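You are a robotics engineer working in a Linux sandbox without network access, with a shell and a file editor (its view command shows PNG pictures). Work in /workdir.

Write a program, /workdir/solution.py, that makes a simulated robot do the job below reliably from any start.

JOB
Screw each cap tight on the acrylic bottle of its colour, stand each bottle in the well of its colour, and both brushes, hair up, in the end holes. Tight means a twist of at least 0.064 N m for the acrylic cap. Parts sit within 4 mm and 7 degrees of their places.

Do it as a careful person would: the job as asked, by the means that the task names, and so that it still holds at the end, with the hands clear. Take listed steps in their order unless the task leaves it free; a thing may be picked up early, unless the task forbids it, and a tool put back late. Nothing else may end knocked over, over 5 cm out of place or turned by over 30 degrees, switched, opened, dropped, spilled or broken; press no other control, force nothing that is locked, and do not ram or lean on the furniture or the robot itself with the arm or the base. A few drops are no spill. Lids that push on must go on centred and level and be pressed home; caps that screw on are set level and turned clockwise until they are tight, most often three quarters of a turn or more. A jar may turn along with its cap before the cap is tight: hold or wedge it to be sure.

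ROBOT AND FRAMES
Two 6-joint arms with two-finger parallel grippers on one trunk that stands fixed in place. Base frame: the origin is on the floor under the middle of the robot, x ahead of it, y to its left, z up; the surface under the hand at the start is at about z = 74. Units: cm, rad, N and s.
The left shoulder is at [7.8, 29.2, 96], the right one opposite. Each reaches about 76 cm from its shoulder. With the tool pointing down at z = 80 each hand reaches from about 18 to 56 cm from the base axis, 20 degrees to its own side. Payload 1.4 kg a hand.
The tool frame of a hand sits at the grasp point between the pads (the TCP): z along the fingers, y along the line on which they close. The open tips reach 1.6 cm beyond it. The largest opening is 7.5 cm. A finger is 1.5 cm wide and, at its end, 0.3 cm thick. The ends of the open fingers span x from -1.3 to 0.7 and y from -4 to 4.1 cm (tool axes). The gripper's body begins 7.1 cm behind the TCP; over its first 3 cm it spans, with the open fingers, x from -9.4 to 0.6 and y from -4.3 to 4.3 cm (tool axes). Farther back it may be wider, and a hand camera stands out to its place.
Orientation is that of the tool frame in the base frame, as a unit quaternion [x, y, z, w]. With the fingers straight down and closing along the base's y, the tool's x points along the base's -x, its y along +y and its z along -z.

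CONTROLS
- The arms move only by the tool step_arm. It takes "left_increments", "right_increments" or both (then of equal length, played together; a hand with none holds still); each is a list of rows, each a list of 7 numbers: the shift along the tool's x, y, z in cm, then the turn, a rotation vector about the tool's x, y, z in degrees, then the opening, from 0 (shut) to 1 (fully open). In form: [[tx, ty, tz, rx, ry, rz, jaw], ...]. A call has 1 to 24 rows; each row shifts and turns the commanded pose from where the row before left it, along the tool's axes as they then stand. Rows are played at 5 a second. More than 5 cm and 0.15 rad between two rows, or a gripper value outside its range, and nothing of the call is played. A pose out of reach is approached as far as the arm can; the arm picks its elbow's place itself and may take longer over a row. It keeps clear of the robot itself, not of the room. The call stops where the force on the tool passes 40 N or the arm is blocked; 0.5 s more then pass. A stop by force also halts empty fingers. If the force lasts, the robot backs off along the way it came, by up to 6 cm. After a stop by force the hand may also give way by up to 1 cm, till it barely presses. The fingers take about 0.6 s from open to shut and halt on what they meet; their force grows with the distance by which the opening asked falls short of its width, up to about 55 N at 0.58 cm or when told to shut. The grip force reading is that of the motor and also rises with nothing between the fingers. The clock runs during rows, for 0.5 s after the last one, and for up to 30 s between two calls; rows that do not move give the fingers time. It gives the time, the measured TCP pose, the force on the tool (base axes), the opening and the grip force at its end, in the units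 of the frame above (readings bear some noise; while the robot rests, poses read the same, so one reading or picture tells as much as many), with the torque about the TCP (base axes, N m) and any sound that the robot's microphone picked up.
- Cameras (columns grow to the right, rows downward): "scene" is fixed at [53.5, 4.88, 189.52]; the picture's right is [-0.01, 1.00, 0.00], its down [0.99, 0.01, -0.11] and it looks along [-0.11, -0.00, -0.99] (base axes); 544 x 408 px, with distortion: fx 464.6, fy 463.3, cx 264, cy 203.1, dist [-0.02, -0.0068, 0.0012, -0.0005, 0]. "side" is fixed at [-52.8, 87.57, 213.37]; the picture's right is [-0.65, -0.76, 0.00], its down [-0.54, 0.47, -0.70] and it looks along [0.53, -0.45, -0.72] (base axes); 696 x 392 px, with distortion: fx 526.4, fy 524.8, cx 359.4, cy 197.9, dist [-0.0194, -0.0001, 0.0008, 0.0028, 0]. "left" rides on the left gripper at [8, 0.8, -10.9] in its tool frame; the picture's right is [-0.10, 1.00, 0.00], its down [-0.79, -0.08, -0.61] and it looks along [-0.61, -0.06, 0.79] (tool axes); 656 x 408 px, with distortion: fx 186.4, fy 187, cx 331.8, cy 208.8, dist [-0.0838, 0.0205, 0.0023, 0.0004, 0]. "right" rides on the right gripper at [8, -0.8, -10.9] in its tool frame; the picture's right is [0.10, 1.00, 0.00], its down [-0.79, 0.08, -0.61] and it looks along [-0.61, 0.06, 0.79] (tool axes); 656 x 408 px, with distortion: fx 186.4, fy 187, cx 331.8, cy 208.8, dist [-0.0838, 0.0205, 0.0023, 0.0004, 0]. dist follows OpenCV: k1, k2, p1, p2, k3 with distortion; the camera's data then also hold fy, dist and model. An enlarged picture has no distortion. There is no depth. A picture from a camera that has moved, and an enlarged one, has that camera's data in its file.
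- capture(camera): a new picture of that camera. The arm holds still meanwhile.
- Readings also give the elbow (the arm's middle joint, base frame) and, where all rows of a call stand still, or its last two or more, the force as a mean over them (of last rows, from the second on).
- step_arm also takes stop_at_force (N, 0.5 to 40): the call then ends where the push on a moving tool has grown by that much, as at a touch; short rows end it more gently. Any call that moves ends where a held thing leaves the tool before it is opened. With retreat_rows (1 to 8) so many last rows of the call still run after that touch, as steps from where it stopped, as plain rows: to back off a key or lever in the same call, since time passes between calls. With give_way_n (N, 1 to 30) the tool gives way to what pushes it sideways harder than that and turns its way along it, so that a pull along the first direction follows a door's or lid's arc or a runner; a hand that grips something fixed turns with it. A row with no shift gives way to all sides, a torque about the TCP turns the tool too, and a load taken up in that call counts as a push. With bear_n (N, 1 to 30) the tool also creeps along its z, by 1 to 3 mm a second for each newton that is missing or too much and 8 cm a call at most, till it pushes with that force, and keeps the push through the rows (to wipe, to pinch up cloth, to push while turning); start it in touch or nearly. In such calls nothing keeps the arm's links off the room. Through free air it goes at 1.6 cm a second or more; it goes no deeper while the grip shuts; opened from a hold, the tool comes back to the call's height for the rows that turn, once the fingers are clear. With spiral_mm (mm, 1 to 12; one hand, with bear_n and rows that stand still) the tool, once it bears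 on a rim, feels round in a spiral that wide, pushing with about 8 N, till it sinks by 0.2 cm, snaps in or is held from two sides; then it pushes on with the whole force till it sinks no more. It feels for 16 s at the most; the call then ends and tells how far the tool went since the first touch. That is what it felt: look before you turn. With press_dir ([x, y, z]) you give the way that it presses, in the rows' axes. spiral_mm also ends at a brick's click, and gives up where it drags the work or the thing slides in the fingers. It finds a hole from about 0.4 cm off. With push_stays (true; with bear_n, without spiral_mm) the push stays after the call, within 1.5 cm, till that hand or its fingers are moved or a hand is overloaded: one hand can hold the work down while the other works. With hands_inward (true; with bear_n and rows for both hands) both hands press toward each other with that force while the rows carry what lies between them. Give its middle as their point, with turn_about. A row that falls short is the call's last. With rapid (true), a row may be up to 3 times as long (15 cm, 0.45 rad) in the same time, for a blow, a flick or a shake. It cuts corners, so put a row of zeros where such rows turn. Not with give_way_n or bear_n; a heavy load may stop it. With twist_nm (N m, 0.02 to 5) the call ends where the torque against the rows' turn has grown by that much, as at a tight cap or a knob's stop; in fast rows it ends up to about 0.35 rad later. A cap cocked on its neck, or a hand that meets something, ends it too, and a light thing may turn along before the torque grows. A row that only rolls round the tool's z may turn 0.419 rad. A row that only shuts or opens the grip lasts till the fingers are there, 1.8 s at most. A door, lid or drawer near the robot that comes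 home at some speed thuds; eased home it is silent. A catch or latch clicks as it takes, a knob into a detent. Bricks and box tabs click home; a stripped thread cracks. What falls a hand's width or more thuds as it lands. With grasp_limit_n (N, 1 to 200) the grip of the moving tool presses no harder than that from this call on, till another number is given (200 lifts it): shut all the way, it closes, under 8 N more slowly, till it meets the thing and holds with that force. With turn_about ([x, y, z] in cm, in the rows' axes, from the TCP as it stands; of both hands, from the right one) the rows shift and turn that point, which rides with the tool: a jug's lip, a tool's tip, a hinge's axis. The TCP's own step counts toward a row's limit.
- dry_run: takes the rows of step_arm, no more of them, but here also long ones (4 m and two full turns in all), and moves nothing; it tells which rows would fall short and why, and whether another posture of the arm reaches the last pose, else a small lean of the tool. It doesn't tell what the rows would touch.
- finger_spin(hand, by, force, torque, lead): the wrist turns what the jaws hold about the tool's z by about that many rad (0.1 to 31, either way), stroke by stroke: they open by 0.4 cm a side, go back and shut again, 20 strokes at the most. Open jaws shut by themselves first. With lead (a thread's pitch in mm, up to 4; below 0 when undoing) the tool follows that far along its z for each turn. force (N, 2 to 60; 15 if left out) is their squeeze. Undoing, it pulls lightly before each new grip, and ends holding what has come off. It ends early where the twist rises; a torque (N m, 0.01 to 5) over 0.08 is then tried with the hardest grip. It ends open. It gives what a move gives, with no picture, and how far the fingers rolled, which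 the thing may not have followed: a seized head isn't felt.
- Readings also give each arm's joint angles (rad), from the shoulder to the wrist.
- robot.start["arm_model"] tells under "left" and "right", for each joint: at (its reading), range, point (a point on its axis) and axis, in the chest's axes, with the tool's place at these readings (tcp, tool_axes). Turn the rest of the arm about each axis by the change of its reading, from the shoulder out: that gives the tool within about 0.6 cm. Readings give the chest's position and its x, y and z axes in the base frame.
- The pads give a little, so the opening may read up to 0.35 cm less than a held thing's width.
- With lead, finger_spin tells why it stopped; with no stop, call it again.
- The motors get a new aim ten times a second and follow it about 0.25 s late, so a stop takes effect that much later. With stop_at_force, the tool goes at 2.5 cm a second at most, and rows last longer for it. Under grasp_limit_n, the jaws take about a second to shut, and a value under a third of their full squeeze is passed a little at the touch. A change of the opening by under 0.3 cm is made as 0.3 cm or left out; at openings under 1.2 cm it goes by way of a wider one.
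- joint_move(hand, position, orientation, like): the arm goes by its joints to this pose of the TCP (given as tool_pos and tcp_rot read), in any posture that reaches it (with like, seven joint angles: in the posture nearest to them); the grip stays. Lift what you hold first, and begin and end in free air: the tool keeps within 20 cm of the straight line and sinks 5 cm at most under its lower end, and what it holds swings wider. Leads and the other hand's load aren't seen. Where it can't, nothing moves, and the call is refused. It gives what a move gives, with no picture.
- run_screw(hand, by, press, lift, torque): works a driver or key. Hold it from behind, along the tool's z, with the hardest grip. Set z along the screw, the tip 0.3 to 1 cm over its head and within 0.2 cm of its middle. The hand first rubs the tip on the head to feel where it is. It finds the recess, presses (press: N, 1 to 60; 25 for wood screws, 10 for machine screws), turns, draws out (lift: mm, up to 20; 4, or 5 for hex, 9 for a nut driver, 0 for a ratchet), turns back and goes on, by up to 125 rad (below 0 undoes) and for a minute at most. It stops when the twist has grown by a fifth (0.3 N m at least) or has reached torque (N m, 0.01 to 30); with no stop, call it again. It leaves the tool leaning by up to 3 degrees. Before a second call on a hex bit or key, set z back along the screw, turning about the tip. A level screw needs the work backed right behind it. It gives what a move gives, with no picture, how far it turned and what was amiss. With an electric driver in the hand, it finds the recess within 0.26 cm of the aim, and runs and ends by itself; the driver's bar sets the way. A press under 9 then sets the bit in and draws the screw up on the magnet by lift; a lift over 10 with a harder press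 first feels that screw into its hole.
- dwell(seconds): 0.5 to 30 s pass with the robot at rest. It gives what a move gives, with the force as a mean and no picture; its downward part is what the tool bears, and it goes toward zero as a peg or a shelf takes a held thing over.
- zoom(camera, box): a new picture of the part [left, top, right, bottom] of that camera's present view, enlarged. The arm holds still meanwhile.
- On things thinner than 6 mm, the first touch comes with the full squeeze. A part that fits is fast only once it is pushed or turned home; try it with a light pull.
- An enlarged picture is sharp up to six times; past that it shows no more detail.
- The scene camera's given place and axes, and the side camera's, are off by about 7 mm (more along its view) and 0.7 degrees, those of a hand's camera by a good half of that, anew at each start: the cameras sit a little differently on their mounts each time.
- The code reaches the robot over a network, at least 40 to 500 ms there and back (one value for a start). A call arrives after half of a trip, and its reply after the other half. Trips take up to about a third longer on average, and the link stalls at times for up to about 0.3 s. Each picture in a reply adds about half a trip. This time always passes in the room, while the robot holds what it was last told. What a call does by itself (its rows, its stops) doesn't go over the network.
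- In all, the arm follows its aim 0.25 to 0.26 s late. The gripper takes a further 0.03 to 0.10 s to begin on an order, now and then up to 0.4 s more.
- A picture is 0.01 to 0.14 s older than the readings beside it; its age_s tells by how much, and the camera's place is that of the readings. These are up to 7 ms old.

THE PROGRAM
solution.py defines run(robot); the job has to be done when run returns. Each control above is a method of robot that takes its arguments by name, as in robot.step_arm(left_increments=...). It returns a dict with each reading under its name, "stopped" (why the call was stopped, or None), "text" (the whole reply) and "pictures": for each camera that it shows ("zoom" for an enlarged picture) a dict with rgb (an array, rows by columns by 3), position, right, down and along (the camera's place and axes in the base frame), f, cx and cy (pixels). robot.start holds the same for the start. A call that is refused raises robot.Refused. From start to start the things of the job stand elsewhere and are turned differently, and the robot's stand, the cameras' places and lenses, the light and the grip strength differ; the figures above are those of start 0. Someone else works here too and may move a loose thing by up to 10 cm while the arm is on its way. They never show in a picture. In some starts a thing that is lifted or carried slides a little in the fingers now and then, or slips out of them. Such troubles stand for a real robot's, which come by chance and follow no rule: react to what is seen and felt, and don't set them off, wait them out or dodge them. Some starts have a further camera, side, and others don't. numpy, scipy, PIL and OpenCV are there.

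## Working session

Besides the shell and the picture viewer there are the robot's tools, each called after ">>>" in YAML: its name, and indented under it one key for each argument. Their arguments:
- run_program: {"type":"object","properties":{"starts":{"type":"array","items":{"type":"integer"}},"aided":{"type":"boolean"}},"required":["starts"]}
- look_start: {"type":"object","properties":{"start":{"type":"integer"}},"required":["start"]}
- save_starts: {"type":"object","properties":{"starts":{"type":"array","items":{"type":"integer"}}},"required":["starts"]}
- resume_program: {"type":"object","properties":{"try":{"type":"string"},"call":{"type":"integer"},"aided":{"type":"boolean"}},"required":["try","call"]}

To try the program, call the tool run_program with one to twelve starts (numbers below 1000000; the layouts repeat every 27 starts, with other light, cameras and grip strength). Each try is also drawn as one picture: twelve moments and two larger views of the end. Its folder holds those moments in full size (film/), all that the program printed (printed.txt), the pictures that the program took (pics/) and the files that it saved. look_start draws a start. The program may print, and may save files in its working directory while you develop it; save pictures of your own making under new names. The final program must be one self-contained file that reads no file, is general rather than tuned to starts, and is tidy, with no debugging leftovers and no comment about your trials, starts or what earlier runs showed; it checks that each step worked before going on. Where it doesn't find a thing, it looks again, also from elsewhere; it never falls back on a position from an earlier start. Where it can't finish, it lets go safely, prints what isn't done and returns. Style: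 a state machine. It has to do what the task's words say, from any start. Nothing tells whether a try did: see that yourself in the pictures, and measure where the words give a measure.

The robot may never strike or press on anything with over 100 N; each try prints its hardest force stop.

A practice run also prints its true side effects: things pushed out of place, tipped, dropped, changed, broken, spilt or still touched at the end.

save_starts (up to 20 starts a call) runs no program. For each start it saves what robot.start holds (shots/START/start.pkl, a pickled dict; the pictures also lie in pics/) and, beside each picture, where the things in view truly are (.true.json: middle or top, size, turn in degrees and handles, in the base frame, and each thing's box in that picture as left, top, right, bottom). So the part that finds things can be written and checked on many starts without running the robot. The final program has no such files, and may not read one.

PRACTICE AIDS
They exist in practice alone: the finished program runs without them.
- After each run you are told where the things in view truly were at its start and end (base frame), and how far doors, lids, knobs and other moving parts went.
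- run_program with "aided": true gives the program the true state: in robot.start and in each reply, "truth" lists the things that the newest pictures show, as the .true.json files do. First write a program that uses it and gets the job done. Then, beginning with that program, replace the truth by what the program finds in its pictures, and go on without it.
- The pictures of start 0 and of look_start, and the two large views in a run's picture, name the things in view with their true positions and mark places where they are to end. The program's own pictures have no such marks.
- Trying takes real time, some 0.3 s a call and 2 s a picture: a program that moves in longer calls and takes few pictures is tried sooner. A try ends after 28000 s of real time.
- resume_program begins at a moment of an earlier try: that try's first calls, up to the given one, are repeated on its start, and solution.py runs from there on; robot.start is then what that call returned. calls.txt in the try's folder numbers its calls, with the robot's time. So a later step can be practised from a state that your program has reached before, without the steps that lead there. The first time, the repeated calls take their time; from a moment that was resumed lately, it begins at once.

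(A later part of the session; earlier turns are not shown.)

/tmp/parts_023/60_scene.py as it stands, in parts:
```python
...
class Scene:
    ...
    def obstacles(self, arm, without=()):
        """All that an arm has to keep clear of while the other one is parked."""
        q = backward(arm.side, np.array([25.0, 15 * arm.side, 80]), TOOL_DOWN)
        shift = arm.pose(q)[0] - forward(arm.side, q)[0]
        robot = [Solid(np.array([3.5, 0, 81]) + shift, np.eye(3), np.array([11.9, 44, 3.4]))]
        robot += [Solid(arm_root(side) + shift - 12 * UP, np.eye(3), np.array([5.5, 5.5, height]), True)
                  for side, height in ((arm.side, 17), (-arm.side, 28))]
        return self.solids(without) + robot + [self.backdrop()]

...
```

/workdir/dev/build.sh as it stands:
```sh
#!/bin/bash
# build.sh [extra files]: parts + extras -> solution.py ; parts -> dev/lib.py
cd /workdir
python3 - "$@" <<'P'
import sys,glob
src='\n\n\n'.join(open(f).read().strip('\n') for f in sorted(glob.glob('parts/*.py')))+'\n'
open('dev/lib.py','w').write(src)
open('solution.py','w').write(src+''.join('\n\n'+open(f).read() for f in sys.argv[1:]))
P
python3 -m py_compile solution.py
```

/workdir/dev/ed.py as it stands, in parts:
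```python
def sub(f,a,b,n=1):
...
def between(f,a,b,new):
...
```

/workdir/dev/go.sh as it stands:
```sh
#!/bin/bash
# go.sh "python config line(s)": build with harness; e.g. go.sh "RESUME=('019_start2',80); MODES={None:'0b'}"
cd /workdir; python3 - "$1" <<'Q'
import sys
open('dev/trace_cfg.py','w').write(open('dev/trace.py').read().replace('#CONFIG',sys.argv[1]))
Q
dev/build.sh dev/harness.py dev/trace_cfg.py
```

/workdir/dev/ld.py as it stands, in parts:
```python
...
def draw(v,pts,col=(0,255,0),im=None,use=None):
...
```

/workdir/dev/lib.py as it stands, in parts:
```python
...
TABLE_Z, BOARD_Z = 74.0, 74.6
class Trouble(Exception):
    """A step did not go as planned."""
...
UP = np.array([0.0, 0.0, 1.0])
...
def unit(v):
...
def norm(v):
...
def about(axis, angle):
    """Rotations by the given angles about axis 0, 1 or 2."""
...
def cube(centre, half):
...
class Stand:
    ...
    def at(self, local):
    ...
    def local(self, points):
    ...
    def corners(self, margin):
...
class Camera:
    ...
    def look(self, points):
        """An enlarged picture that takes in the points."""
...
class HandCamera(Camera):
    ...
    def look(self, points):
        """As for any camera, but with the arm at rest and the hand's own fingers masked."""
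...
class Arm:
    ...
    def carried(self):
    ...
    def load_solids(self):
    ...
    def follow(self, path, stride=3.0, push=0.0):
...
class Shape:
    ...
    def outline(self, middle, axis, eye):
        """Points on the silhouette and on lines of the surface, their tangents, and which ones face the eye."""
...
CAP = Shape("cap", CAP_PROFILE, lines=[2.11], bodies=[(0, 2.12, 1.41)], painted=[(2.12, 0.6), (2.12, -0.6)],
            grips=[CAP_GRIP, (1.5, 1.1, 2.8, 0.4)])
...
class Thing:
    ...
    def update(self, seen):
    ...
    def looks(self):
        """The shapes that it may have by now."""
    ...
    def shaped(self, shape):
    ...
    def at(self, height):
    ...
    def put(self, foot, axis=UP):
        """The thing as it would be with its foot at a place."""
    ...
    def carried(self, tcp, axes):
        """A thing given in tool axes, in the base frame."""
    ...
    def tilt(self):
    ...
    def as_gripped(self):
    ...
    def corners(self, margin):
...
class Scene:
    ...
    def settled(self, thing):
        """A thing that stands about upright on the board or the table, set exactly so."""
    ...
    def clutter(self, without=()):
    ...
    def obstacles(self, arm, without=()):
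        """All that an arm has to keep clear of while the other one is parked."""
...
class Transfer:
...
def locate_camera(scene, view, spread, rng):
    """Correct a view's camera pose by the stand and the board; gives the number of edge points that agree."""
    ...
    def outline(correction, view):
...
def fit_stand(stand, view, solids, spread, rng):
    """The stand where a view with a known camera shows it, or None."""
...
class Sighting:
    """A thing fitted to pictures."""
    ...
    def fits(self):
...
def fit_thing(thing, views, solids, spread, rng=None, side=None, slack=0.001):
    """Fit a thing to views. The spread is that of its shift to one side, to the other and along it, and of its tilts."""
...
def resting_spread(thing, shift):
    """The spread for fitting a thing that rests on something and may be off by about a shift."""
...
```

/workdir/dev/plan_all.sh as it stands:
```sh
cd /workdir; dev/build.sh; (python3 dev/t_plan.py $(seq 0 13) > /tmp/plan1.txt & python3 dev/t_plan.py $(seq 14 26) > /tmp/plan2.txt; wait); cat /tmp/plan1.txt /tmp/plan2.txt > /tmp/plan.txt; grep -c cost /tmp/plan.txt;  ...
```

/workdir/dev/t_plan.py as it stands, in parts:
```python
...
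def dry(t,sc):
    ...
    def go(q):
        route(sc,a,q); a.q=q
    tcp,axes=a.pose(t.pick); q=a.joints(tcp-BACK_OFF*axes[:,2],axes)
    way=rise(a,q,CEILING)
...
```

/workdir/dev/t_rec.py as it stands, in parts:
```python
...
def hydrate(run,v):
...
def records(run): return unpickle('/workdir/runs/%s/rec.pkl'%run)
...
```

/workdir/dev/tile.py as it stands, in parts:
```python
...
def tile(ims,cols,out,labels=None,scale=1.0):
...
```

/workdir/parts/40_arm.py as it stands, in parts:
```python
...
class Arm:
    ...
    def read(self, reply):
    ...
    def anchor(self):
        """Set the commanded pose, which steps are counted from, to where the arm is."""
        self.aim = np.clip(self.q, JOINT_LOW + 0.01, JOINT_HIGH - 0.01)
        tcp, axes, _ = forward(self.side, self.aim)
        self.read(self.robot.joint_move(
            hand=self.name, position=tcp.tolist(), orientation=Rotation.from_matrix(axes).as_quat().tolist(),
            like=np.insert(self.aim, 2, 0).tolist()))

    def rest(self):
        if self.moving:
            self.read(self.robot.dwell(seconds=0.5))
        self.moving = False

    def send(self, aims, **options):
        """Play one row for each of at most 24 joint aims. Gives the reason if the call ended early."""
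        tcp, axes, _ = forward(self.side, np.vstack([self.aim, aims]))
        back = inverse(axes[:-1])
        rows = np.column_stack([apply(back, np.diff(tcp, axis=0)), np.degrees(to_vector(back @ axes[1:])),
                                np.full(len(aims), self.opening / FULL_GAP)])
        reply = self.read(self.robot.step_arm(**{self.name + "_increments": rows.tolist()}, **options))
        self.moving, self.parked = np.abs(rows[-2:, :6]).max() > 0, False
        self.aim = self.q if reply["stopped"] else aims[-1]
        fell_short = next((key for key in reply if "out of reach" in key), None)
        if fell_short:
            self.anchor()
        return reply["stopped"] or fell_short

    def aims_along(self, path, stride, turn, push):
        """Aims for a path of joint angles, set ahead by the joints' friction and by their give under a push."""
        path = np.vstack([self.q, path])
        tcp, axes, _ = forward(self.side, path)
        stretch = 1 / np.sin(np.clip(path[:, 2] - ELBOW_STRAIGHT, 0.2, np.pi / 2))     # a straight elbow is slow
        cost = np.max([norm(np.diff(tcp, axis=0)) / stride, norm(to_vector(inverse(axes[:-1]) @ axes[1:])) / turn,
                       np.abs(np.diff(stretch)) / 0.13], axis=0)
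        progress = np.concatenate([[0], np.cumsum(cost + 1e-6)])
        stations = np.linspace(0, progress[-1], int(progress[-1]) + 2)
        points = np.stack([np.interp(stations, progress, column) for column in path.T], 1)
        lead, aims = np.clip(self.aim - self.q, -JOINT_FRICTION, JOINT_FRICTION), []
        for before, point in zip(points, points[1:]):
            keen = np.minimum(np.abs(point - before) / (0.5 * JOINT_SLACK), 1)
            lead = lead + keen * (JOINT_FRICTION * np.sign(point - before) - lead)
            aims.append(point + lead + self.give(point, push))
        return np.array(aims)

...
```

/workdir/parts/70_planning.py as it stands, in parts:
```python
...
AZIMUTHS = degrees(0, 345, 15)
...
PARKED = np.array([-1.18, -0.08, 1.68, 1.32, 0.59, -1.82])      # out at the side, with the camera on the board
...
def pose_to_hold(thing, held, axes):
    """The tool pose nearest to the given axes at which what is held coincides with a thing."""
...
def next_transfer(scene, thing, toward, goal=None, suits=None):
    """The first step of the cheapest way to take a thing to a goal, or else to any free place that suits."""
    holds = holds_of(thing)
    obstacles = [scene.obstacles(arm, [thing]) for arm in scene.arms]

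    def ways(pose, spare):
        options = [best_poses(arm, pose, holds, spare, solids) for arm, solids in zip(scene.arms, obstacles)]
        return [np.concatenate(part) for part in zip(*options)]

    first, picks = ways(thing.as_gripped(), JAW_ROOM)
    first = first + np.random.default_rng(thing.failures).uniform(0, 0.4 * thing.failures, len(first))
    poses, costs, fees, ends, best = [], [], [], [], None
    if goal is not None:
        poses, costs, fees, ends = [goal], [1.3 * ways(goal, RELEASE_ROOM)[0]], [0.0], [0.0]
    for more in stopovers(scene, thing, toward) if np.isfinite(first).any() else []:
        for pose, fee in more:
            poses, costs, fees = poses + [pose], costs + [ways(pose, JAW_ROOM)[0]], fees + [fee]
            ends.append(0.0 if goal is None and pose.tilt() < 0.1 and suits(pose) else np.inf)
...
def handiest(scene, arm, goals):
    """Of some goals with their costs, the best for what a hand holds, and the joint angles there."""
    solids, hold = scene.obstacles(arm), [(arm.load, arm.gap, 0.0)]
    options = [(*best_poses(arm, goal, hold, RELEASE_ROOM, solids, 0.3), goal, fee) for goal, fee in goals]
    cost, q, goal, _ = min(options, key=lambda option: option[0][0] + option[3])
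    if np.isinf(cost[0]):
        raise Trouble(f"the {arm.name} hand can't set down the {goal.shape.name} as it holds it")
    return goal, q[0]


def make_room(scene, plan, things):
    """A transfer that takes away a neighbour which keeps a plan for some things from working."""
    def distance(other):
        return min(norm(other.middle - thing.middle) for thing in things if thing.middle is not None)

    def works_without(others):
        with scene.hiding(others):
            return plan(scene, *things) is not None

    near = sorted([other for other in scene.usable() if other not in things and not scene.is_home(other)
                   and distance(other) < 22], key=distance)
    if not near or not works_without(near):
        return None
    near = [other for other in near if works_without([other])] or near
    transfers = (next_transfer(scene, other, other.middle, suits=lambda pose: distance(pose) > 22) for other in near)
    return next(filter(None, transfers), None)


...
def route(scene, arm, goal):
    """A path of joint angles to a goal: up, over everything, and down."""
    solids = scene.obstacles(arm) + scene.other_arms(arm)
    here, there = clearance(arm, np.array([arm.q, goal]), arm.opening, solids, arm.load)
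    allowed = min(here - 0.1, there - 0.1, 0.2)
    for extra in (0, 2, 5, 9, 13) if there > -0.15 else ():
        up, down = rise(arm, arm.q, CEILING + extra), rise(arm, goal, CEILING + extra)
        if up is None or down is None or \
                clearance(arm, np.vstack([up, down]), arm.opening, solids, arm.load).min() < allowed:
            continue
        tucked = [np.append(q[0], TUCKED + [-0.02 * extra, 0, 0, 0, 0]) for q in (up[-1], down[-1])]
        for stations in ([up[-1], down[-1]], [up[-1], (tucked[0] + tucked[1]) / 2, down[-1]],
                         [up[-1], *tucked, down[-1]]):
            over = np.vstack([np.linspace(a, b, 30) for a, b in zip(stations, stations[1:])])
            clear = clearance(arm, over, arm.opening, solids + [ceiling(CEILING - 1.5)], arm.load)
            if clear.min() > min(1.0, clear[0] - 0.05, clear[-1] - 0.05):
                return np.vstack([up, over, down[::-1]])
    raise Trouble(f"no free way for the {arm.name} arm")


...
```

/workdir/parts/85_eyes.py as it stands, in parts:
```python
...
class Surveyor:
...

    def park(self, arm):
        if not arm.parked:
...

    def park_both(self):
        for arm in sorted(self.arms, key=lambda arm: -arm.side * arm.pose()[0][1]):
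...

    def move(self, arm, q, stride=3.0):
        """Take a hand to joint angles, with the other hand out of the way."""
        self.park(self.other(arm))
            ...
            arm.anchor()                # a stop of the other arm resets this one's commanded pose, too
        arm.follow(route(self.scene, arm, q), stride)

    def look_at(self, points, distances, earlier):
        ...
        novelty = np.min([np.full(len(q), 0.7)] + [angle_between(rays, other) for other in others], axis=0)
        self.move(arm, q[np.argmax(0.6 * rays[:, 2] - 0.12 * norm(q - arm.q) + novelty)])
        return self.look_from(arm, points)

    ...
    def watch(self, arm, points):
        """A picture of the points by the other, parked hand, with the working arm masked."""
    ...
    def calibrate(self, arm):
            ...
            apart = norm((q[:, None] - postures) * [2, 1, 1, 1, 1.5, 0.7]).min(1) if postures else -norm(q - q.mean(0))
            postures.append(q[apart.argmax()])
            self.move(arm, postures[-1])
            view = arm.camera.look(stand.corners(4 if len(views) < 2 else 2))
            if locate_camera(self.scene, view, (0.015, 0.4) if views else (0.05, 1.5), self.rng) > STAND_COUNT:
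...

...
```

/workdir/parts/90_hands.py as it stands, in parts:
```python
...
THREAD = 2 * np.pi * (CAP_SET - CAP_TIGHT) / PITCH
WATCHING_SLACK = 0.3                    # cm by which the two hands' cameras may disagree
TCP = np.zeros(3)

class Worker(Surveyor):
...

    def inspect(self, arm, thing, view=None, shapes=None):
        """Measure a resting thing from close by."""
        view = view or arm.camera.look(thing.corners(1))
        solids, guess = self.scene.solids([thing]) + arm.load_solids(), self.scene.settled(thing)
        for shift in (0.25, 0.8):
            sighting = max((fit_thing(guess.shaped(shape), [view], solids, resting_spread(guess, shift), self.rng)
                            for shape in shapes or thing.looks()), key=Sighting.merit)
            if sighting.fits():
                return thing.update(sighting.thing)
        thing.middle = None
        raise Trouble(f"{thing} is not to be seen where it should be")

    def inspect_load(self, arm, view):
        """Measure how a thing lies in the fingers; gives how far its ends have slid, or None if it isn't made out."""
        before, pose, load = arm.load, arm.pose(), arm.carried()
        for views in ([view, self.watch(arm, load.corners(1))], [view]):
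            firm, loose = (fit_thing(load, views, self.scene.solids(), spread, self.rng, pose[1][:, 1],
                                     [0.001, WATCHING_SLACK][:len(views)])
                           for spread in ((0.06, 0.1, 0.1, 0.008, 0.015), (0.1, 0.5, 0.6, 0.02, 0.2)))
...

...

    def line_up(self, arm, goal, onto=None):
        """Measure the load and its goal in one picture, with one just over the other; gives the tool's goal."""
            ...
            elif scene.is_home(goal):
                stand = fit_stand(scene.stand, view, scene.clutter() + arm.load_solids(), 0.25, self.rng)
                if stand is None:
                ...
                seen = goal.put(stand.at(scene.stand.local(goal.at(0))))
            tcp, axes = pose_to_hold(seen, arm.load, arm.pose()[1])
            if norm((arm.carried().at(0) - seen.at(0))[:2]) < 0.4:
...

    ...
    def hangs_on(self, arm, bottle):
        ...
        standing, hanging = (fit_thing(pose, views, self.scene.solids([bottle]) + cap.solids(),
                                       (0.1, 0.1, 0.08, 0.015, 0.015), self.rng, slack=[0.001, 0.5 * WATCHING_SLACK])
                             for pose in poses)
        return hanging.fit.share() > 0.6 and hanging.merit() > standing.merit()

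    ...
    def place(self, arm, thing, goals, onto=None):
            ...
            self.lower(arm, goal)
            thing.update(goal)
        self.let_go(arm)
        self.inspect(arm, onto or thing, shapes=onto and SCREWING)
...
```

```bash
cd /workdir; python3 - <<'E'
import sys; sys.path.insert(0,'dev')
from ed import *
sub('parts/60_scene.py',"np.array([11.9, 44, 3.4]))]","np.array([13.1, 44.5, 4.6]))]")
between('parts/40_arm.py',"        self.read(self.robot.joint_move(","    def rest(self)","""        with suppress(self.robot.Refused):
            self.read(self.robot.joint_move(
                hand=self.name, position=tcp.tolist(), orientation=Rotation.from_matrix(axes).as_quat().tolist(),
                like=np.insert(self.aim, 2, 0).tolist()))

""")
between('parts/40_arm.py',"""        self.aim = self.q if reply["stopped"] else aims[-1]""","    def aims_along","""        stopped = reply["stopped"] or next((key for key in reply if "out of reach" in key), None)
        self.aim = self.q if stopped else aims[-1]
        return stopped

""")
E
W=170 dev/lg.sh 024_start5 433 470 | head -50;  W=170 dev/lg.sh 024_start5 602 720 | head -70
```

```text
CHOOSE call 433 t 739 cpu 41 
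PICK call 433 t 739 cpu 42 a brush left cost 9.13 lean 18 held -80 from [36.32 -6.64 76.33] -> [48.49  8.45 75.2 ] 
      fit #442 brush L19.50 sp 0.15 share 1.00 n 52/52 paint 0.96 d [ 0.   -0.14 -0.02] err [ 0.08 -0.19  0.01] tilt 89.4/90
      settle 0.08/0.09 n446
      closed gap 0.97 off [0.09 0.1  0.02]
PLACE call 447 t 766 cpu 42 
      fit #450 brush L19.50 sp 0.10 share 0.97 n 34/34+42/44 paint 0.95 d [-0.1   0.04 -0.05] err [-0.09  0.17 -0.16] tilt 0.5/1
      fit #450 brush L19.50 sp 0.50 share 0.99 n 35/35+43/44 paint 0.91 d [-0.15  0.05 -0.03] err [-0.14  0.18 -0.14] tilt 0.4/1
    load [0.21 0.04 0.73] [-0.99  0.   -0.17] slid 0.15
      fit #453 brush L19.50 sp 0.10 share 0.99 n 35/35+43/44 paint 0.89 d [-0.04  0.02 -0.  ] err [-0.18  0.15 -0.08] tilt 0.7/1
      fit #453 brush L19.50 sp 0.50 share 0.99 n 35/35+43/44 paint 0.85 d [-0.07  0.02  0.01] err [-0.21  0.15 -0.07] tilt 0.7/1
    load [0.22 0.07 0.69] [-0.99  0.   -0.17] slid 0.05
      stand #453 None
  !!! Trouble('the stand is not to be seen where it should be') 
RECOVER call 454 t 778 cpu 43 
      fit #458 brush L19.50 sp 0.10 share 0.97 n 31/31+7/8 paint 0.88 d [-0.07  0.03 -0.06] err [ 0.04 -0.15  0.04] tilt 89.6/90
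      fit #458 brush L19.50 sp 0.50 share 0.93 n 31/31+6/9 paint 0.85 d [-0.07 -0.04 -0.09] err [ 0.05 -0.22  0.  ] tilt 90.9/90
    load [ 0.25 -0.03  0.71] [-0.99  0.   -0.17] slid 0.12
      fit #461 brush L19.50 sp 0.10 share 0.97 n 29/29+4/5 paint 0.87 d [-0.05  0.02 -0.02] err [ 0.04 -0.15  0.07] tilt 89.8/90
      fit #461 brush L19.50 sp 0.50 share 0.97 n 30/30+4/5 paint 0.87 d [-0.04 -0.09 -0.05] err [ 0.05 -0.26  0.05] tilt 91.7/90
    load [ 0.27 -0.08  0.71] [-0.99  0.   -0.17] slid 0.09
      settle 0.11/0.20 n463
      down push 0: off [0.01 0.03 0.09] F [ 1.1 -3.9  4.1]
      fit #467 brush L19.50 sp 0.15 share 0.90 n 46/51 paint 0.96 d [-0.11 -0.12  0.06] err [-0.03 -0.28  0.09] tilt 89.9/90
    placed a brush [36.3   2.98 76.36]  ([35.7, -6.6, 76.3], -1.0, 90) None
SURVEY call 467 t 796 cpu 44 
      stand #470 (array([-0.05,  0.  , -0.04]), np.float64(0.0))
CHOOSE call 602 t 989 cpu 60 
PICK call 602 t 989 cpu 60 a brush left cost 7.17 lean 21 held -75 from [31.47 -6.59 76.4 ] -> [ 48.59 -22.15  75.2 ] 
      fit #607 brush L19.50 sp 0.15 share 0.92 n 49/53 paint 0.96 d [ 0.    0.01 -0.04] err [0.03 0.02 0.06] tilt 89.2/90
      settle 0.09/0.09 n611
      closed gap 0.92 off [ 0.05 -0.17  0.15]
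PLACE call 612 t 1010 cpu 60 
      fit #615 brush L19.50 sp 0.10 share 0.97 n 26/27+37/38 paint 0.91 d [-0.01  0.05  0.12] err [ 0.17  0.1  -0.04] tilt 1.2/1
      fit #615 brush L19.50 sp 0.50 share 1.00 n 25/25+38/38 paint 0.88 d [-0.21  0.13  0.19] err [-0.03  0.18  0.03] tilt 1.3/1
    load [-1.66  0.04  0.47] [-0.97  0.   -0.24] slid 0.19
      fit #618 brush L19.50 sp 0.10 share 1.00 n 28/28+42/42 paint 0.87 d [-0.03  0.01  0.02] err [-0.07 -0.01 -0.01] tilt 1.0/1
      fit #618 brush L19.50 sp 0.50 share 1.00 n 28/28+42/42 paint 0.87 d [-0.07  0.01  0.02] err [-0.11  0.   -0.01] tilt 1.0/1
    load [-1.67  0.04  0.43] [-0.97  0.   -0.24] slid 0.05
      stand #618 (array([-0.2 , -0.09, -0.03]), np.float64(0.39))
      settle 0.07/0.07 n624
      down push 0: off [0.02 0.04 0.11] F [-0.9 -1.1  2.9]
      down push 0: off [-0.05  0.01 -0.04] F [-2.7  4.1  2.8]
      down push 0: off [-0.02  0.02  0.04] F [-1.9  2.1  3.7]
      down push 0: off [-0.14 -0.06 -0.04] F [-2.8  5.   3.3]
      down push 0: off [ 0.02  0.03 -0.02] F [0.  1.  3.4]
      down push 0: off [-0.12 -0.05  0.02] F [-1.9  4.3  2. ]
      down push 0: off [-0.11 -0.03 -0.  ] F [-2.4  3.6  3.3]
      down push 0: off [-0.1  -0.04  0.15] F [-1.3  2.5  3.9]
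      fit #635 brush L19.50 sp 0.25 share 1.00 n 20/20 paint 0.92 d [-0.51  0.12  0.1 ] err [-0.41  0.12  0.15] tilt 0.4/0
      fit #635 brush L19.50 sp 0.80 share 1.00 n 20/20 paint 0.92 d [-0.67  0.18  0.02] err [-0.57  0.18  0.07] tilt 0.4/0
  !!! Trouble('a brush is not to be seen where it should be') 
RECOVER call 635 t 1042 cpu 61 
SURVEY call 636 t 1043 cpu 61 
      stand #640 (array([-0.05,  0.01, -0.04]), np.float64(0.0))
  !!! Trouble('no free way for the left arm') 
RECOVER call 667 t 1088 cpu 63 
SURVEY call 668 t 1089 cpu 63 
      stand #670 (array([-0.04,  0.02, -0.03]), np.float64(0.03))
```

```bash
cd /workdir; cat > /tmp/v.py <<'E'
import sys; sys.path.insert(0,'/workdir/dev')
from t_rec import *
ims=[];labs=[]
for run,c in [('024_start5',453),('024_start5',618),('024_start5',635),('024_start13',None)]:
    R=records(run)
    if c is None:
        c=int([l for l in open('runs/%s/log.txt'%run) if 'stand #' in l and 'None' in l][0].split('#')[1].split()[0])
    r=[r for r in R if r['views'][0].call==c][0]
    for v in r['views']:
        v=hydrate(run,v); im=draw(v,r['out'].shape.outline(r['out'].middle,r['out'].axis,v.place)[0][::2]); ims.append(im); labs.append('%s %d'%(run,c))
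tile(ims,2,'view/a.png',labs)
E
python3 /tmp/v.py
```

```text
(no output)
```

View /workdir/view/a.png

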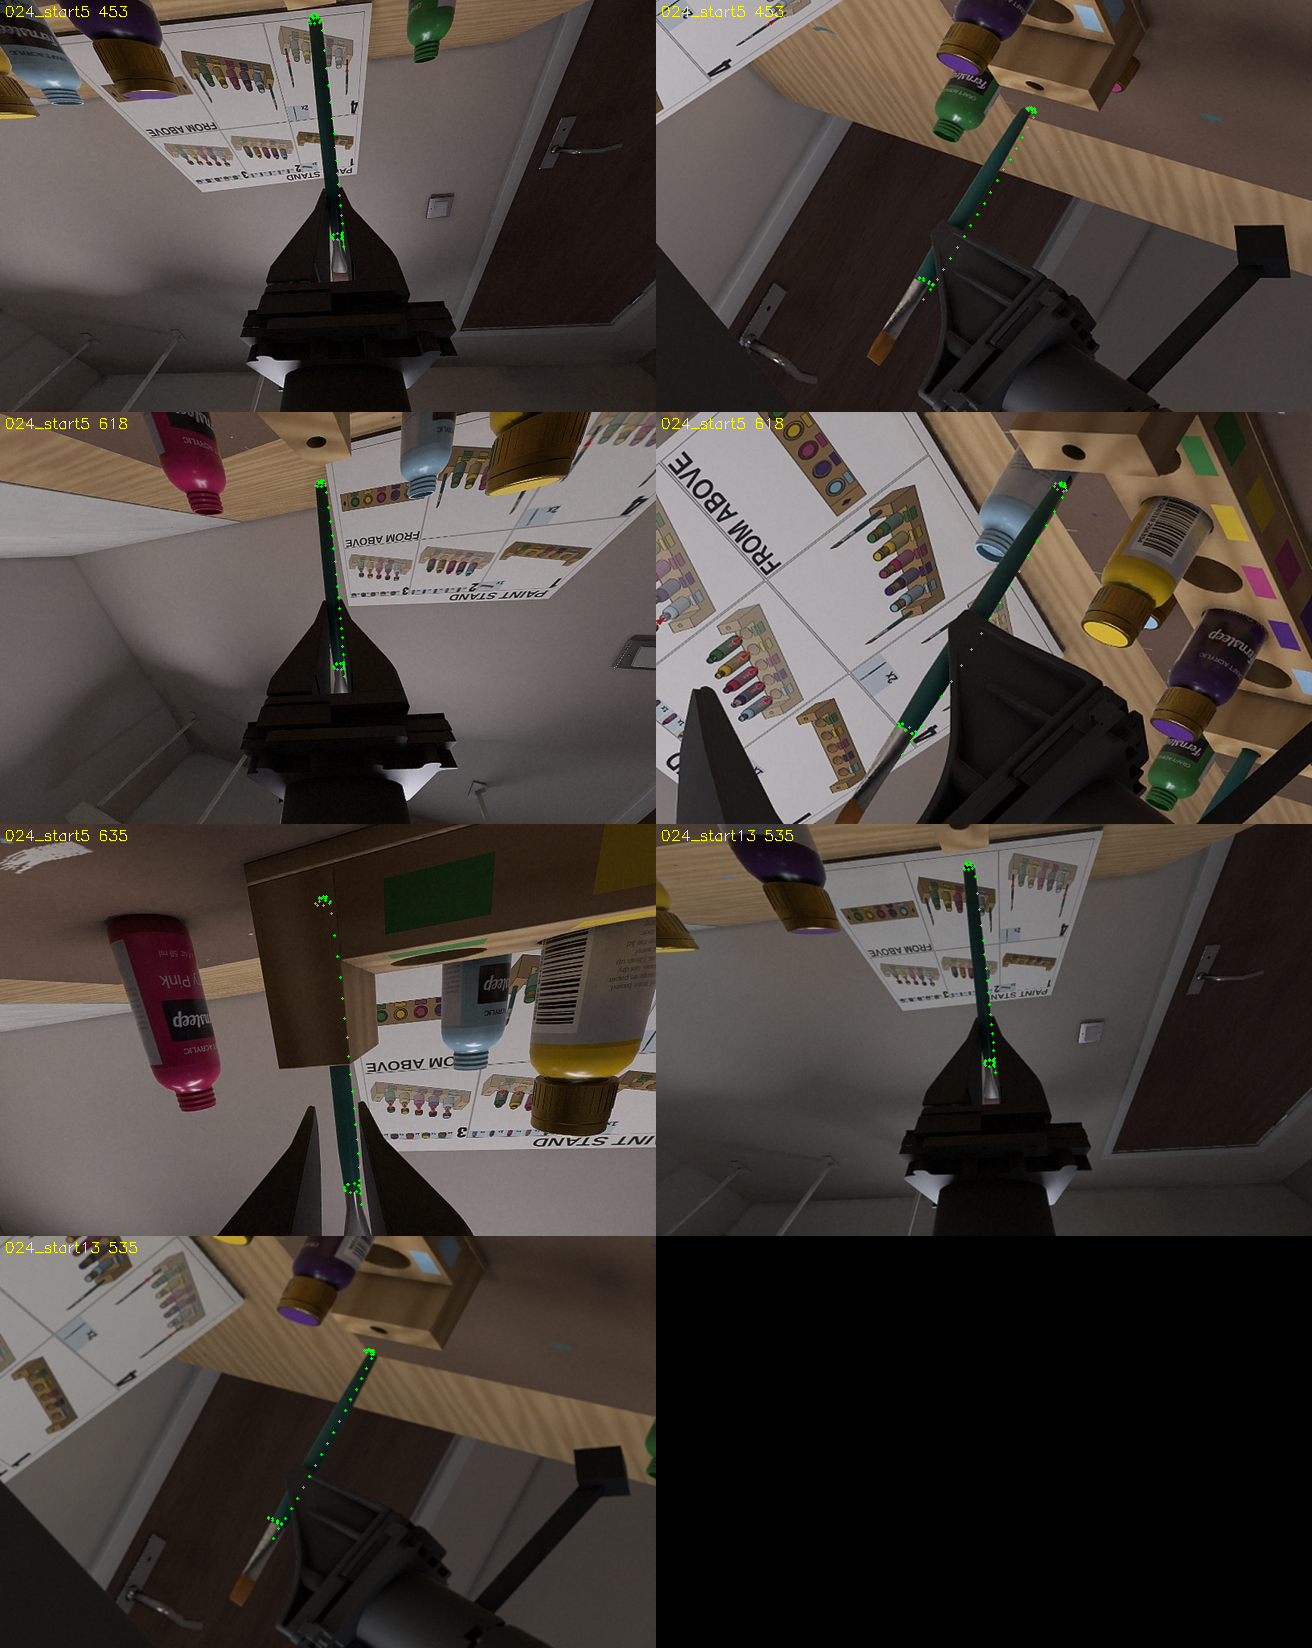

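```bash
cd /workdir; python3 - <<'E'
import sys; sys.path.insert(0,'dev')
from ed import *
f='parts/90_hands.py'
between(f,"    def inspect(self, arm, thing, view=None","    def inspect_load","""    def inspect(self, arm, thing, view=None, shapes=None):
        \"\"\"Measure a resting thing from close by; where that shows too little, with the other hand's help.\"\"\"
        views = [view or arm.camera.look(thing.corners(1))]
        solids, guess = self.scene.solids([thing]) + arm.load_solids(), self.scene.settled(thing)
        for shift, watched in ((0.25, False), (0.8, False), (0.25, True)):
            views += [self.watch(arm, thing.corners(1))] if watched else []
            sighting = max((fit_thing(guess.shaped(shape), views, solids, resting_spread(guess, shift), self.rng,
                                      slack=SLACKS[:len(views)]) for shape in shapes or thing.looks()),
                           key=Sighting.merit)
            if sighting.fits():
                return thing.update(sighting.thing)
        thing.middle = None
        raise Trouble(f"{thing} is not to be seen where it should be")

""")
sub(f,"""self.rng, pose[1][:, 1],
                                     [0.001, WATCHING_SLACK][:len(views)])""","""self.rng, pose[1][:, 1], SLACKS[:len(views)])""")
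sub(f,"""WATCHING_SLACK = 0.3                    # cm by which the two hands' cameras may disagree
""","""SLACKS = np.array([0.001, 0.3])         # cm by which a hand's own view, and the other hand's, may be off
""")
sub(f,"""(0.1, 0.1, 0.08, 0.015, 0.015), self.rng, slack=[0.001, 0.5 * WATCHING_SLACK])
                             for pose in poses)""","""(0.1, 0.1, 0.08, 0.015, 0.015), self.rng, slack=SLACKS / 2) for pose in poses)""")
between(f,"                stand = fit_stand(scene.stand, view, scene.clutter() + arm.load_solids()","            tcp, axes = pose_to_hold(seen, arm.load","""                seen = goal.put(self.sight_home(arm, goal.at(0), view))
""")
sub(f,"    def line_up(self","""    def sight_home(self, arm, foot, view):
        \"\"\"Where a well or a hole lies as against the load, in the hand's own view or else in the other hand's.\"\"\"
        scene, load = self.scene, arm.carried()
        stand = fit_stand(scene.stand, view, scene.clutter() + load.solids(), 0.25, self.rng)
        if stand:
            return stand.at(scene.stand.local(foot))
        view = self.watch(arm, np.vstack([load.corners(1), cube(foot, 8)]))
        if locate_camera(scene, view, (0.004, 0.2), self.rng):
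            sighting = fit_thing(load, [view], scene.solids(), (0.2, 0.2, 0.2, 0.005, 0.005), self.rng)
            if sighting.fits():
                return foot - (sighting.thing.at(0) - load.at(0))
        raise Trouble("the stand is not to be seen where it should be")

    def line_up(self""")
f='parts/70_planning.py'
sub(f,'''    """A path of joint angles to a goal: up, over everything, and down."""''','''    """A path of joint angles to a goal: up, over everything, and down; None if there is none."""''')
sub(f,"""    raise Trouble(f"no free way for the {arm.name} arm")
""","""    return None
""")
f='parts/85_eyes.py'
between(f,"    def park(self, arm):","    def park_both","""    def travel(self, arm, goals, stride=3.0):
        \"\"\"Go to the first of some sets of joint angles to which there is a way.\"\"\"
        for goal in np.atleast_2d(goals)[:8]:
            path = route(self.scene, arm, goal)
            if path is not None:
                return arm.follow(path, stride)
        raise Trouble(f"no free way for the {arm.name} arm")

    def park(self, arm):
        if not arm.parked:
            self.travel(arm, PARKED)
            arm.parked = True

""")
sub(f,"""    def move(self, arm, q, stride=3.0):
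        \"\"\"Take a hand to joint angles, with the other hand out of the way.\"\"\"""","""    def move(self, arm, goals, stride=3.0):
        \"\"\"Travel with the other hand out of the way.\"\"\"""")
sub(f,"        arm.follow(route(self.scene, arm, q), stride)\n","        self.travel(arm, goals, stride)\n")
sub(f,"self.move(arm, q[np.argmax(0.6 * rays[:, 2] - 0.12 * norm(q - arm.q) + novelty)])","self.move(arm, q[np.argsort(0.12 * norm(q - arm.q) - 0.6 * rays[:, 2] - novelty)])")
sub(f,"""            postures.append(q[apart.argmax()])
            self.move(arm, postures[-1])
""","""            self.move(arm, q[np.argsort(-apart)])
            postures.append(arm.q)
""")
sub('dev/t_plan.py',"        route(sc,a,q); a.q=q\n","        if route(sc,a,q) is None: raise Trouble('no route')\n        a.q=q\n")
E
dev/build.sh; W=190 dev/lg.sh 024_start1 225 350 | grep -v "^  *the \|^  *a brush"| head -90
```

```text
CHOOSE call 225 t 436 cpu 28 
PICK call 225 t 436 cpu 29 the cap of well 4 left cost 3.61 lean 35 held -35 from [60.74  2.04 75.49] -> [ 34.51 -17.9   74.6 ] 
      fit #230 cap L2.12 sp 0.25 share 0.68 n 19/28 paint 0.00 d [0.13 0.04 0.1 ] err [ 0.13 -0.03  0.08] tilt 28.2/26
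      fit #230 cap L2.12 sp 0.80 share 0.68 n 19/28 paint 0.00 d [0.14 0.03 0.11] err [ 0.14 -0.03  0.09] tilt 27.7/26
  !!! Trouble('the cap of well 4 is not to be seen where it should be') 
RECOVER call 230 t 446 cpu 30 
SURVEY call 231 t 448 cpu 30 
      stand #234 (array([-0.01, -0.01, -0.01]), np.float64(0.02))
CHOOSE call 267 t 499 cpu 35 
PICK call 267 t 499 cpu 37 the cap of well 4 left cost 4.39 lean 35 held -35 from [60.72  2.05 75.48] -> [ 34.51 -17.9   74.6 ] 
      fit #272 cap L2.12 sp 0.25 share 0.85 n 35/41 paint 0.00 d [0.2  0.01 0.12] err [ 0.19 -0.05  0.1 ] tilt 25.3/26
      settle 0.07/0.09 n276
      closed gap 2.67 off [0.18 0.   0.13]
PLACE call 277 t 520 cpu 37 
  !!! Trouble("the left hand can't set down the cap as it holds it") 
RECOVER call 277 t 520 cpu 37 
      fit #281 cap L2.12 sp 0.10 share 0.82 n 20/26+11/12 paint 0.00 d [0.01 0.23 0.06] err [-0.07  0.02 -0.06] tilt 89.9/84
      fit #281 cap L2.12 sp 0.50 share 1.00 n 16/16+9/9 paint 0.00 d [0.07 0.36 0.21] err [-0.01  0.16  0.09] tilt 81.8/84
    load [ 0.22 -0.01  0.97] [-0.86 -0.   -0.5 ] slid 0.24
      fit #284 cap L2.12 sp 0.10 share 0.59 n 11/26+11/11 paint 0.00 d [-0.01  0.03  0.05] err [-0.1  -0.03 -0.05] tilt 89.4/84
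      fit #284 cap L2.12 sp 0.50 share 0.92 n 22/25+11/11 paint 0.00 d [0.01 0.13 0.12] err [-0.07  0.06  0.02] tilt 83.5/84
    load [ 0.17 -0.03  0.81] [-0.8  -0.03 -0.59] slid 0.26
      settle 0.11/0.20 n286
      down push 0: off [-0.07 -0.14  0.13] F [-8.3 -2.9  4.2]
      fit #290 cap L2.12 sp 0.15 share 0.77 n 36/47 paint 0.00 d [0.49 0.1  0.16] err [-0.01  0.41  0.17] tilt 87.3/90
    placed the cap of well 4 [53.62 32.94 76.12]  ([52.5, 32.7, 76.0], 2.0, 90) None
SURVEY call 290 t 543 cpu 38 
      stand #293 (array([-0.02, -0.01, -0.01]), np.float64(0.02))
CHOOSE call 326 t 595 cpu 44 
PICK call 326 t 595 cpu 46 the cap of well 4 left cost 9.00 lean 38 held -50 from [53.66 33.59 76.03] -> [ 34.58 -11.9   74.6 ] 
      fit #332 cap L2.12 sp 0.15 share 0.68 n 38/56 paint 0.00 d [-0.06  0.18 -0.01] err [0.01 0.18 0.02] tilt 85.3/90
      settle 0.07/0.09 n337
      closed gap 2.64 off [ 0.26  0.17 -0.01]
PLACE call 338 t 622 cpu 46 
      fit #341 cap L2.12 sp 0.10 share 0.74 n 17/29+20/21 paint 0.00 d [ 0.08 -0.01  0.04] err [ 0.13 -0.03  0.11] tilt 1.7/5
      fit #341 cap L2.12 sp 0.50 share 0.94 n 28/29+19/21 paint 0.00 d [ 0.23 -0.16 -0.09] err [ 0.28 -0.18 -0.02] tilt 6.5/5
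    load [0.26 0.05 1.44] [-0.83 -0.01 -0.56] slid 0.4
      fit #344 cap L2.12 sp 0.10 share 0.96 n 28/29+20/21 paint 0.00 d [-0.13  0.14  0.02] err [-0.02 -0.12  0.11] tilt 6.0/5
      fit #344 cap L2.12 sp 0.50 share 0.98 n 28/29+21/21 paint 0.00 d [-0.18  0.2   0.04] err [-0.07 -0.07  0.13] tilt 5.4/5
    load [0.36 0.06 1.28] [-0.83 -0.01 -0.56] slid 0.2
      settle 0.20/0.20 n346
      down push 0: off [ 0.09 -0.03  0.23] F [-2.4  3.9  4.6]
      fit #350 cap L2.12 sp 0.25 share 0.83 n 38/46 paint 0.00 d [-0.02 -0.03  0.24] err [-0.02 -0.03  0.3 ] tilt 0.4/0
    placed the cap of well 4 [ 34.57 -11.94  74.84]  ([34.0, -13.0, 75.6], -94.0, 0) None
```

```bash
cd /workdir; python3 - <<'E'
import sys; sys.path.insert(0,'dev')
from ed import *
f='parts/70_planning.py'
sub(f,"""    solids, hold = scene.obstacles(arm), [(arm.load, arm.gap, 0.0)]
""","""    solids, hold = scene.obstacles(arm), [(arm.load, arm.gap, 0.0)]
    goals = goals + [(replace(goal, middle=goal.middle + 0.3 * UP, axis=unit(UP + 0.45 * way)), fee + 0.9)
                     for goal, fee in goals if goal.shape is CAP and goal.tilt() < 0.01 and goal.at(0)[2] < BOARD_Z + 1
                     for way in about(2, AZIMUTHS[::3])[..., 0]]          # a cap set down askew drops onto its rim
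""")
sub('parts/90_hands.py',"            thing.update(goal)\n","            thing.update(goal.as_gripped())\n")
for f in ('50_things','70_planning','90_hands','95_job'): sub('parts/%s.py'%f,'as_gripped','righted',0)
E
grep -n "righted" parts/*; dev/go.sh "MODES={None:'3'}; RESUME=('024_start1',267)"
```

```text
parts/50_things.py:133:    def righted(self):
parts/70_planning.py:126:    first, picks = ways(thing.righted(), JAW_ROOM)
parts/90_hands.py:81:            planned, (tcp, axes) = tcp, pose_to_hold(thing.righted(), transfer.held, axes)
parts/90_hands.py:211:            thing.update(goal.righted())
parts/95_job.py:111:                places = [*chain(*stopovers(self.scene, origin, origin.middle)), (origin.righted(), 1.0)]
```

```bash
cd /workdir; for d in runs/02[014]_*; do echo $d $(grep -c "^PLACE" $d/log.txt) slid: $(grep -oE "slid [0-9.]+" $d/log.txt | awk '$2>0.45{printf "%s ",$2}') $(grep -E "stopped:" $d/log.txt | grep -v torque | cut -c1-110 | tr '\n' '|'); done; grep -h "heard" runs/02[014]_*/log.txt | cut -c1-150
```

```text
runs/020_start1 9 slid: 0.46 0.70 0.91 0.69 0.46
runs/020_start13 3 slid: 0.67
runs/020_start2 5 slid:
runs/020_start26 5 slid:
runs/020_start5 12 slid: 0.78 0.98 0.46 1.91 [call 94 step_arm stopped: stopped in row 5 (left hand): the held thing left the tool; the commanded pose i| !!! Trouble('the left arm was stopped: stopped in row 5 (left hand): the held thing left the tool; the comma| [call 304 step_arm stopped: stopped in row 13 (right hand): the held thing left the tool; the commanded pos| !!! Trouble('the right arm was stopped: stopped in row 13 (right hand): the held thing left the tool; the co|
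runs/020_start9 6 slid: 0.67 [call 287 step_arm stopped: stopped in row 5 (left hand): the held thing left the tool; the commanded pose | !!! Trouble('the left arm was stopped: stopped in row 5 (left hand): the held thing left the tool; the comma|
runs/021_start1 5 slid: 0.58 0.79 3.85
runs/021_start13 6 slid: 0.53 0.75 1.42 0.6 [call 509 step_arm stopped: stopped in row 16 (left hand): the force on the tool passed its limit at 50 N (| !!! Trouble('the left arm was stopped: stopped in row 16 (left hand): the force on the tool passed its limit| [call 511 step_arm stopped: stopped in row 13 (left hand): the force on the tool passed its limit at 42 N (| !!! Trouble('the left arm was stopped: stopped in row 13 (left hand): the force on the tool passed its limit| [call 513 step_arm stopped: stopped in row 5 (left hand): the force on the tool passed its limit at 47 N (t| !!! Trouble('the left arm was stopped: stopped in row 5 (left hand): the force on the tool passed its limit | [call 515 step_arm stopped: stopped in row 4 (left hand): the force on the tool passed its limit at 46 N (t| !!! Trouble('the left arm was stopped: stopped in row 4 (left hand): the force on the tool passed its limit | [call 517 step_arm stopped: stopped in row 4 (left hand): the force on the tool passed its limit at 47 N (t| !!! Trouble('the left arm was stopped: stopped in row 4 (left hand): the force on the tool passed its limit | [call 519 step_arm stopped: stopped in row 5 (left hand): the force on the tool passed its limit at 52 N (t| !!! Trouble('the left arm was stopped: stopped in row 5 (left hand): the force on the tool passed its limit | [call 521 step_arm stopped: stopped in row 4 (left hand): the force on the tool passed its limit at 45 N (t| !!! Trouble('the left arm was stopped: stopped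 in row 4 (left hand): the force on the tool passed its limit | [call 523 step_arm stopped: stopped in row 4 (left hand): the force on the tool passed its limit at 52 N (t| !!! Trouble('the left arm was stopped: stopped in row 4 (left hand): the force on the tool passed its limit | [call 525 step_arm stopped: stopped in row 4 (left hand): the force on the tool passed its limit at 46 N (t| !!! Trouble('the left arm was stopped: stopped in row 4 (left hand): the force on the tool passed its limit | [call 527 step_arm stopped: stopped in row 5 (left hand): the force on the tool passed its limit at 51 N (t| !!! Trouble('the left arm was stopped: stopped in row 5 (left hand): the force on the tool passed its limit |
runs/021_start2 6 slid: 0.63 0.46 4.78 0.54
runs/021_start21 3 slid:
runs/021_start26 5 slid:
runs/021_start5 8 slid: 0.48
runs/024_start1 10 slid:
runs/024_start13 13 slid:
runs/024_start2 8 slid:
runs/024_start21 7 slid: 0.87
runs/024_start26 3 slid:
runs/024_start5 11 slid:
   [call 494 {'heard': 'thud'}]
   [call 279 {'heard': 'thud'}]
   [call 126 {'heard': 'thud'}]
   [call 147 {'heard': 'thud'}]
   [call 148 {'heard': 'thud, thud, thud'}]
   [call 335 {'heard': 'thud'}]
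```

```bash
cd /workdir; dev/go.sh "MODES={}"; cat > dev/sm.sh <<'E'
#!/bin/bash
# sm.sh runnumber: troubles and key events of each start
cd /workdir; for d in runs/$1_*; do echo "== $d picks $(grep -c '^PICK' $d/log.txt) surveys $(grep -c '^SURVEY' $d/log.txt) hangsF $(grep -c 'hangs False' $d/log.txt) pushes $(grep -c 'down push 6' $d/log.txt) slid: $(grep -oE 'slid [0-9.]+' $d/log.txt | awk '$2>0.45{printf "%s ",$2}') $(tail -n1 $d/printed.txt)"; awk '/^[A-Z]+ call/{c=$1" "$3} /!!!|heard|ABSENT|MISSING/{print "   "c": "$0}' $d/log.txt | cut -c1-${W:-150} | head -${N:-14}; done
E
chmod +x dev/sm.sh
```

```text
(no output)
```

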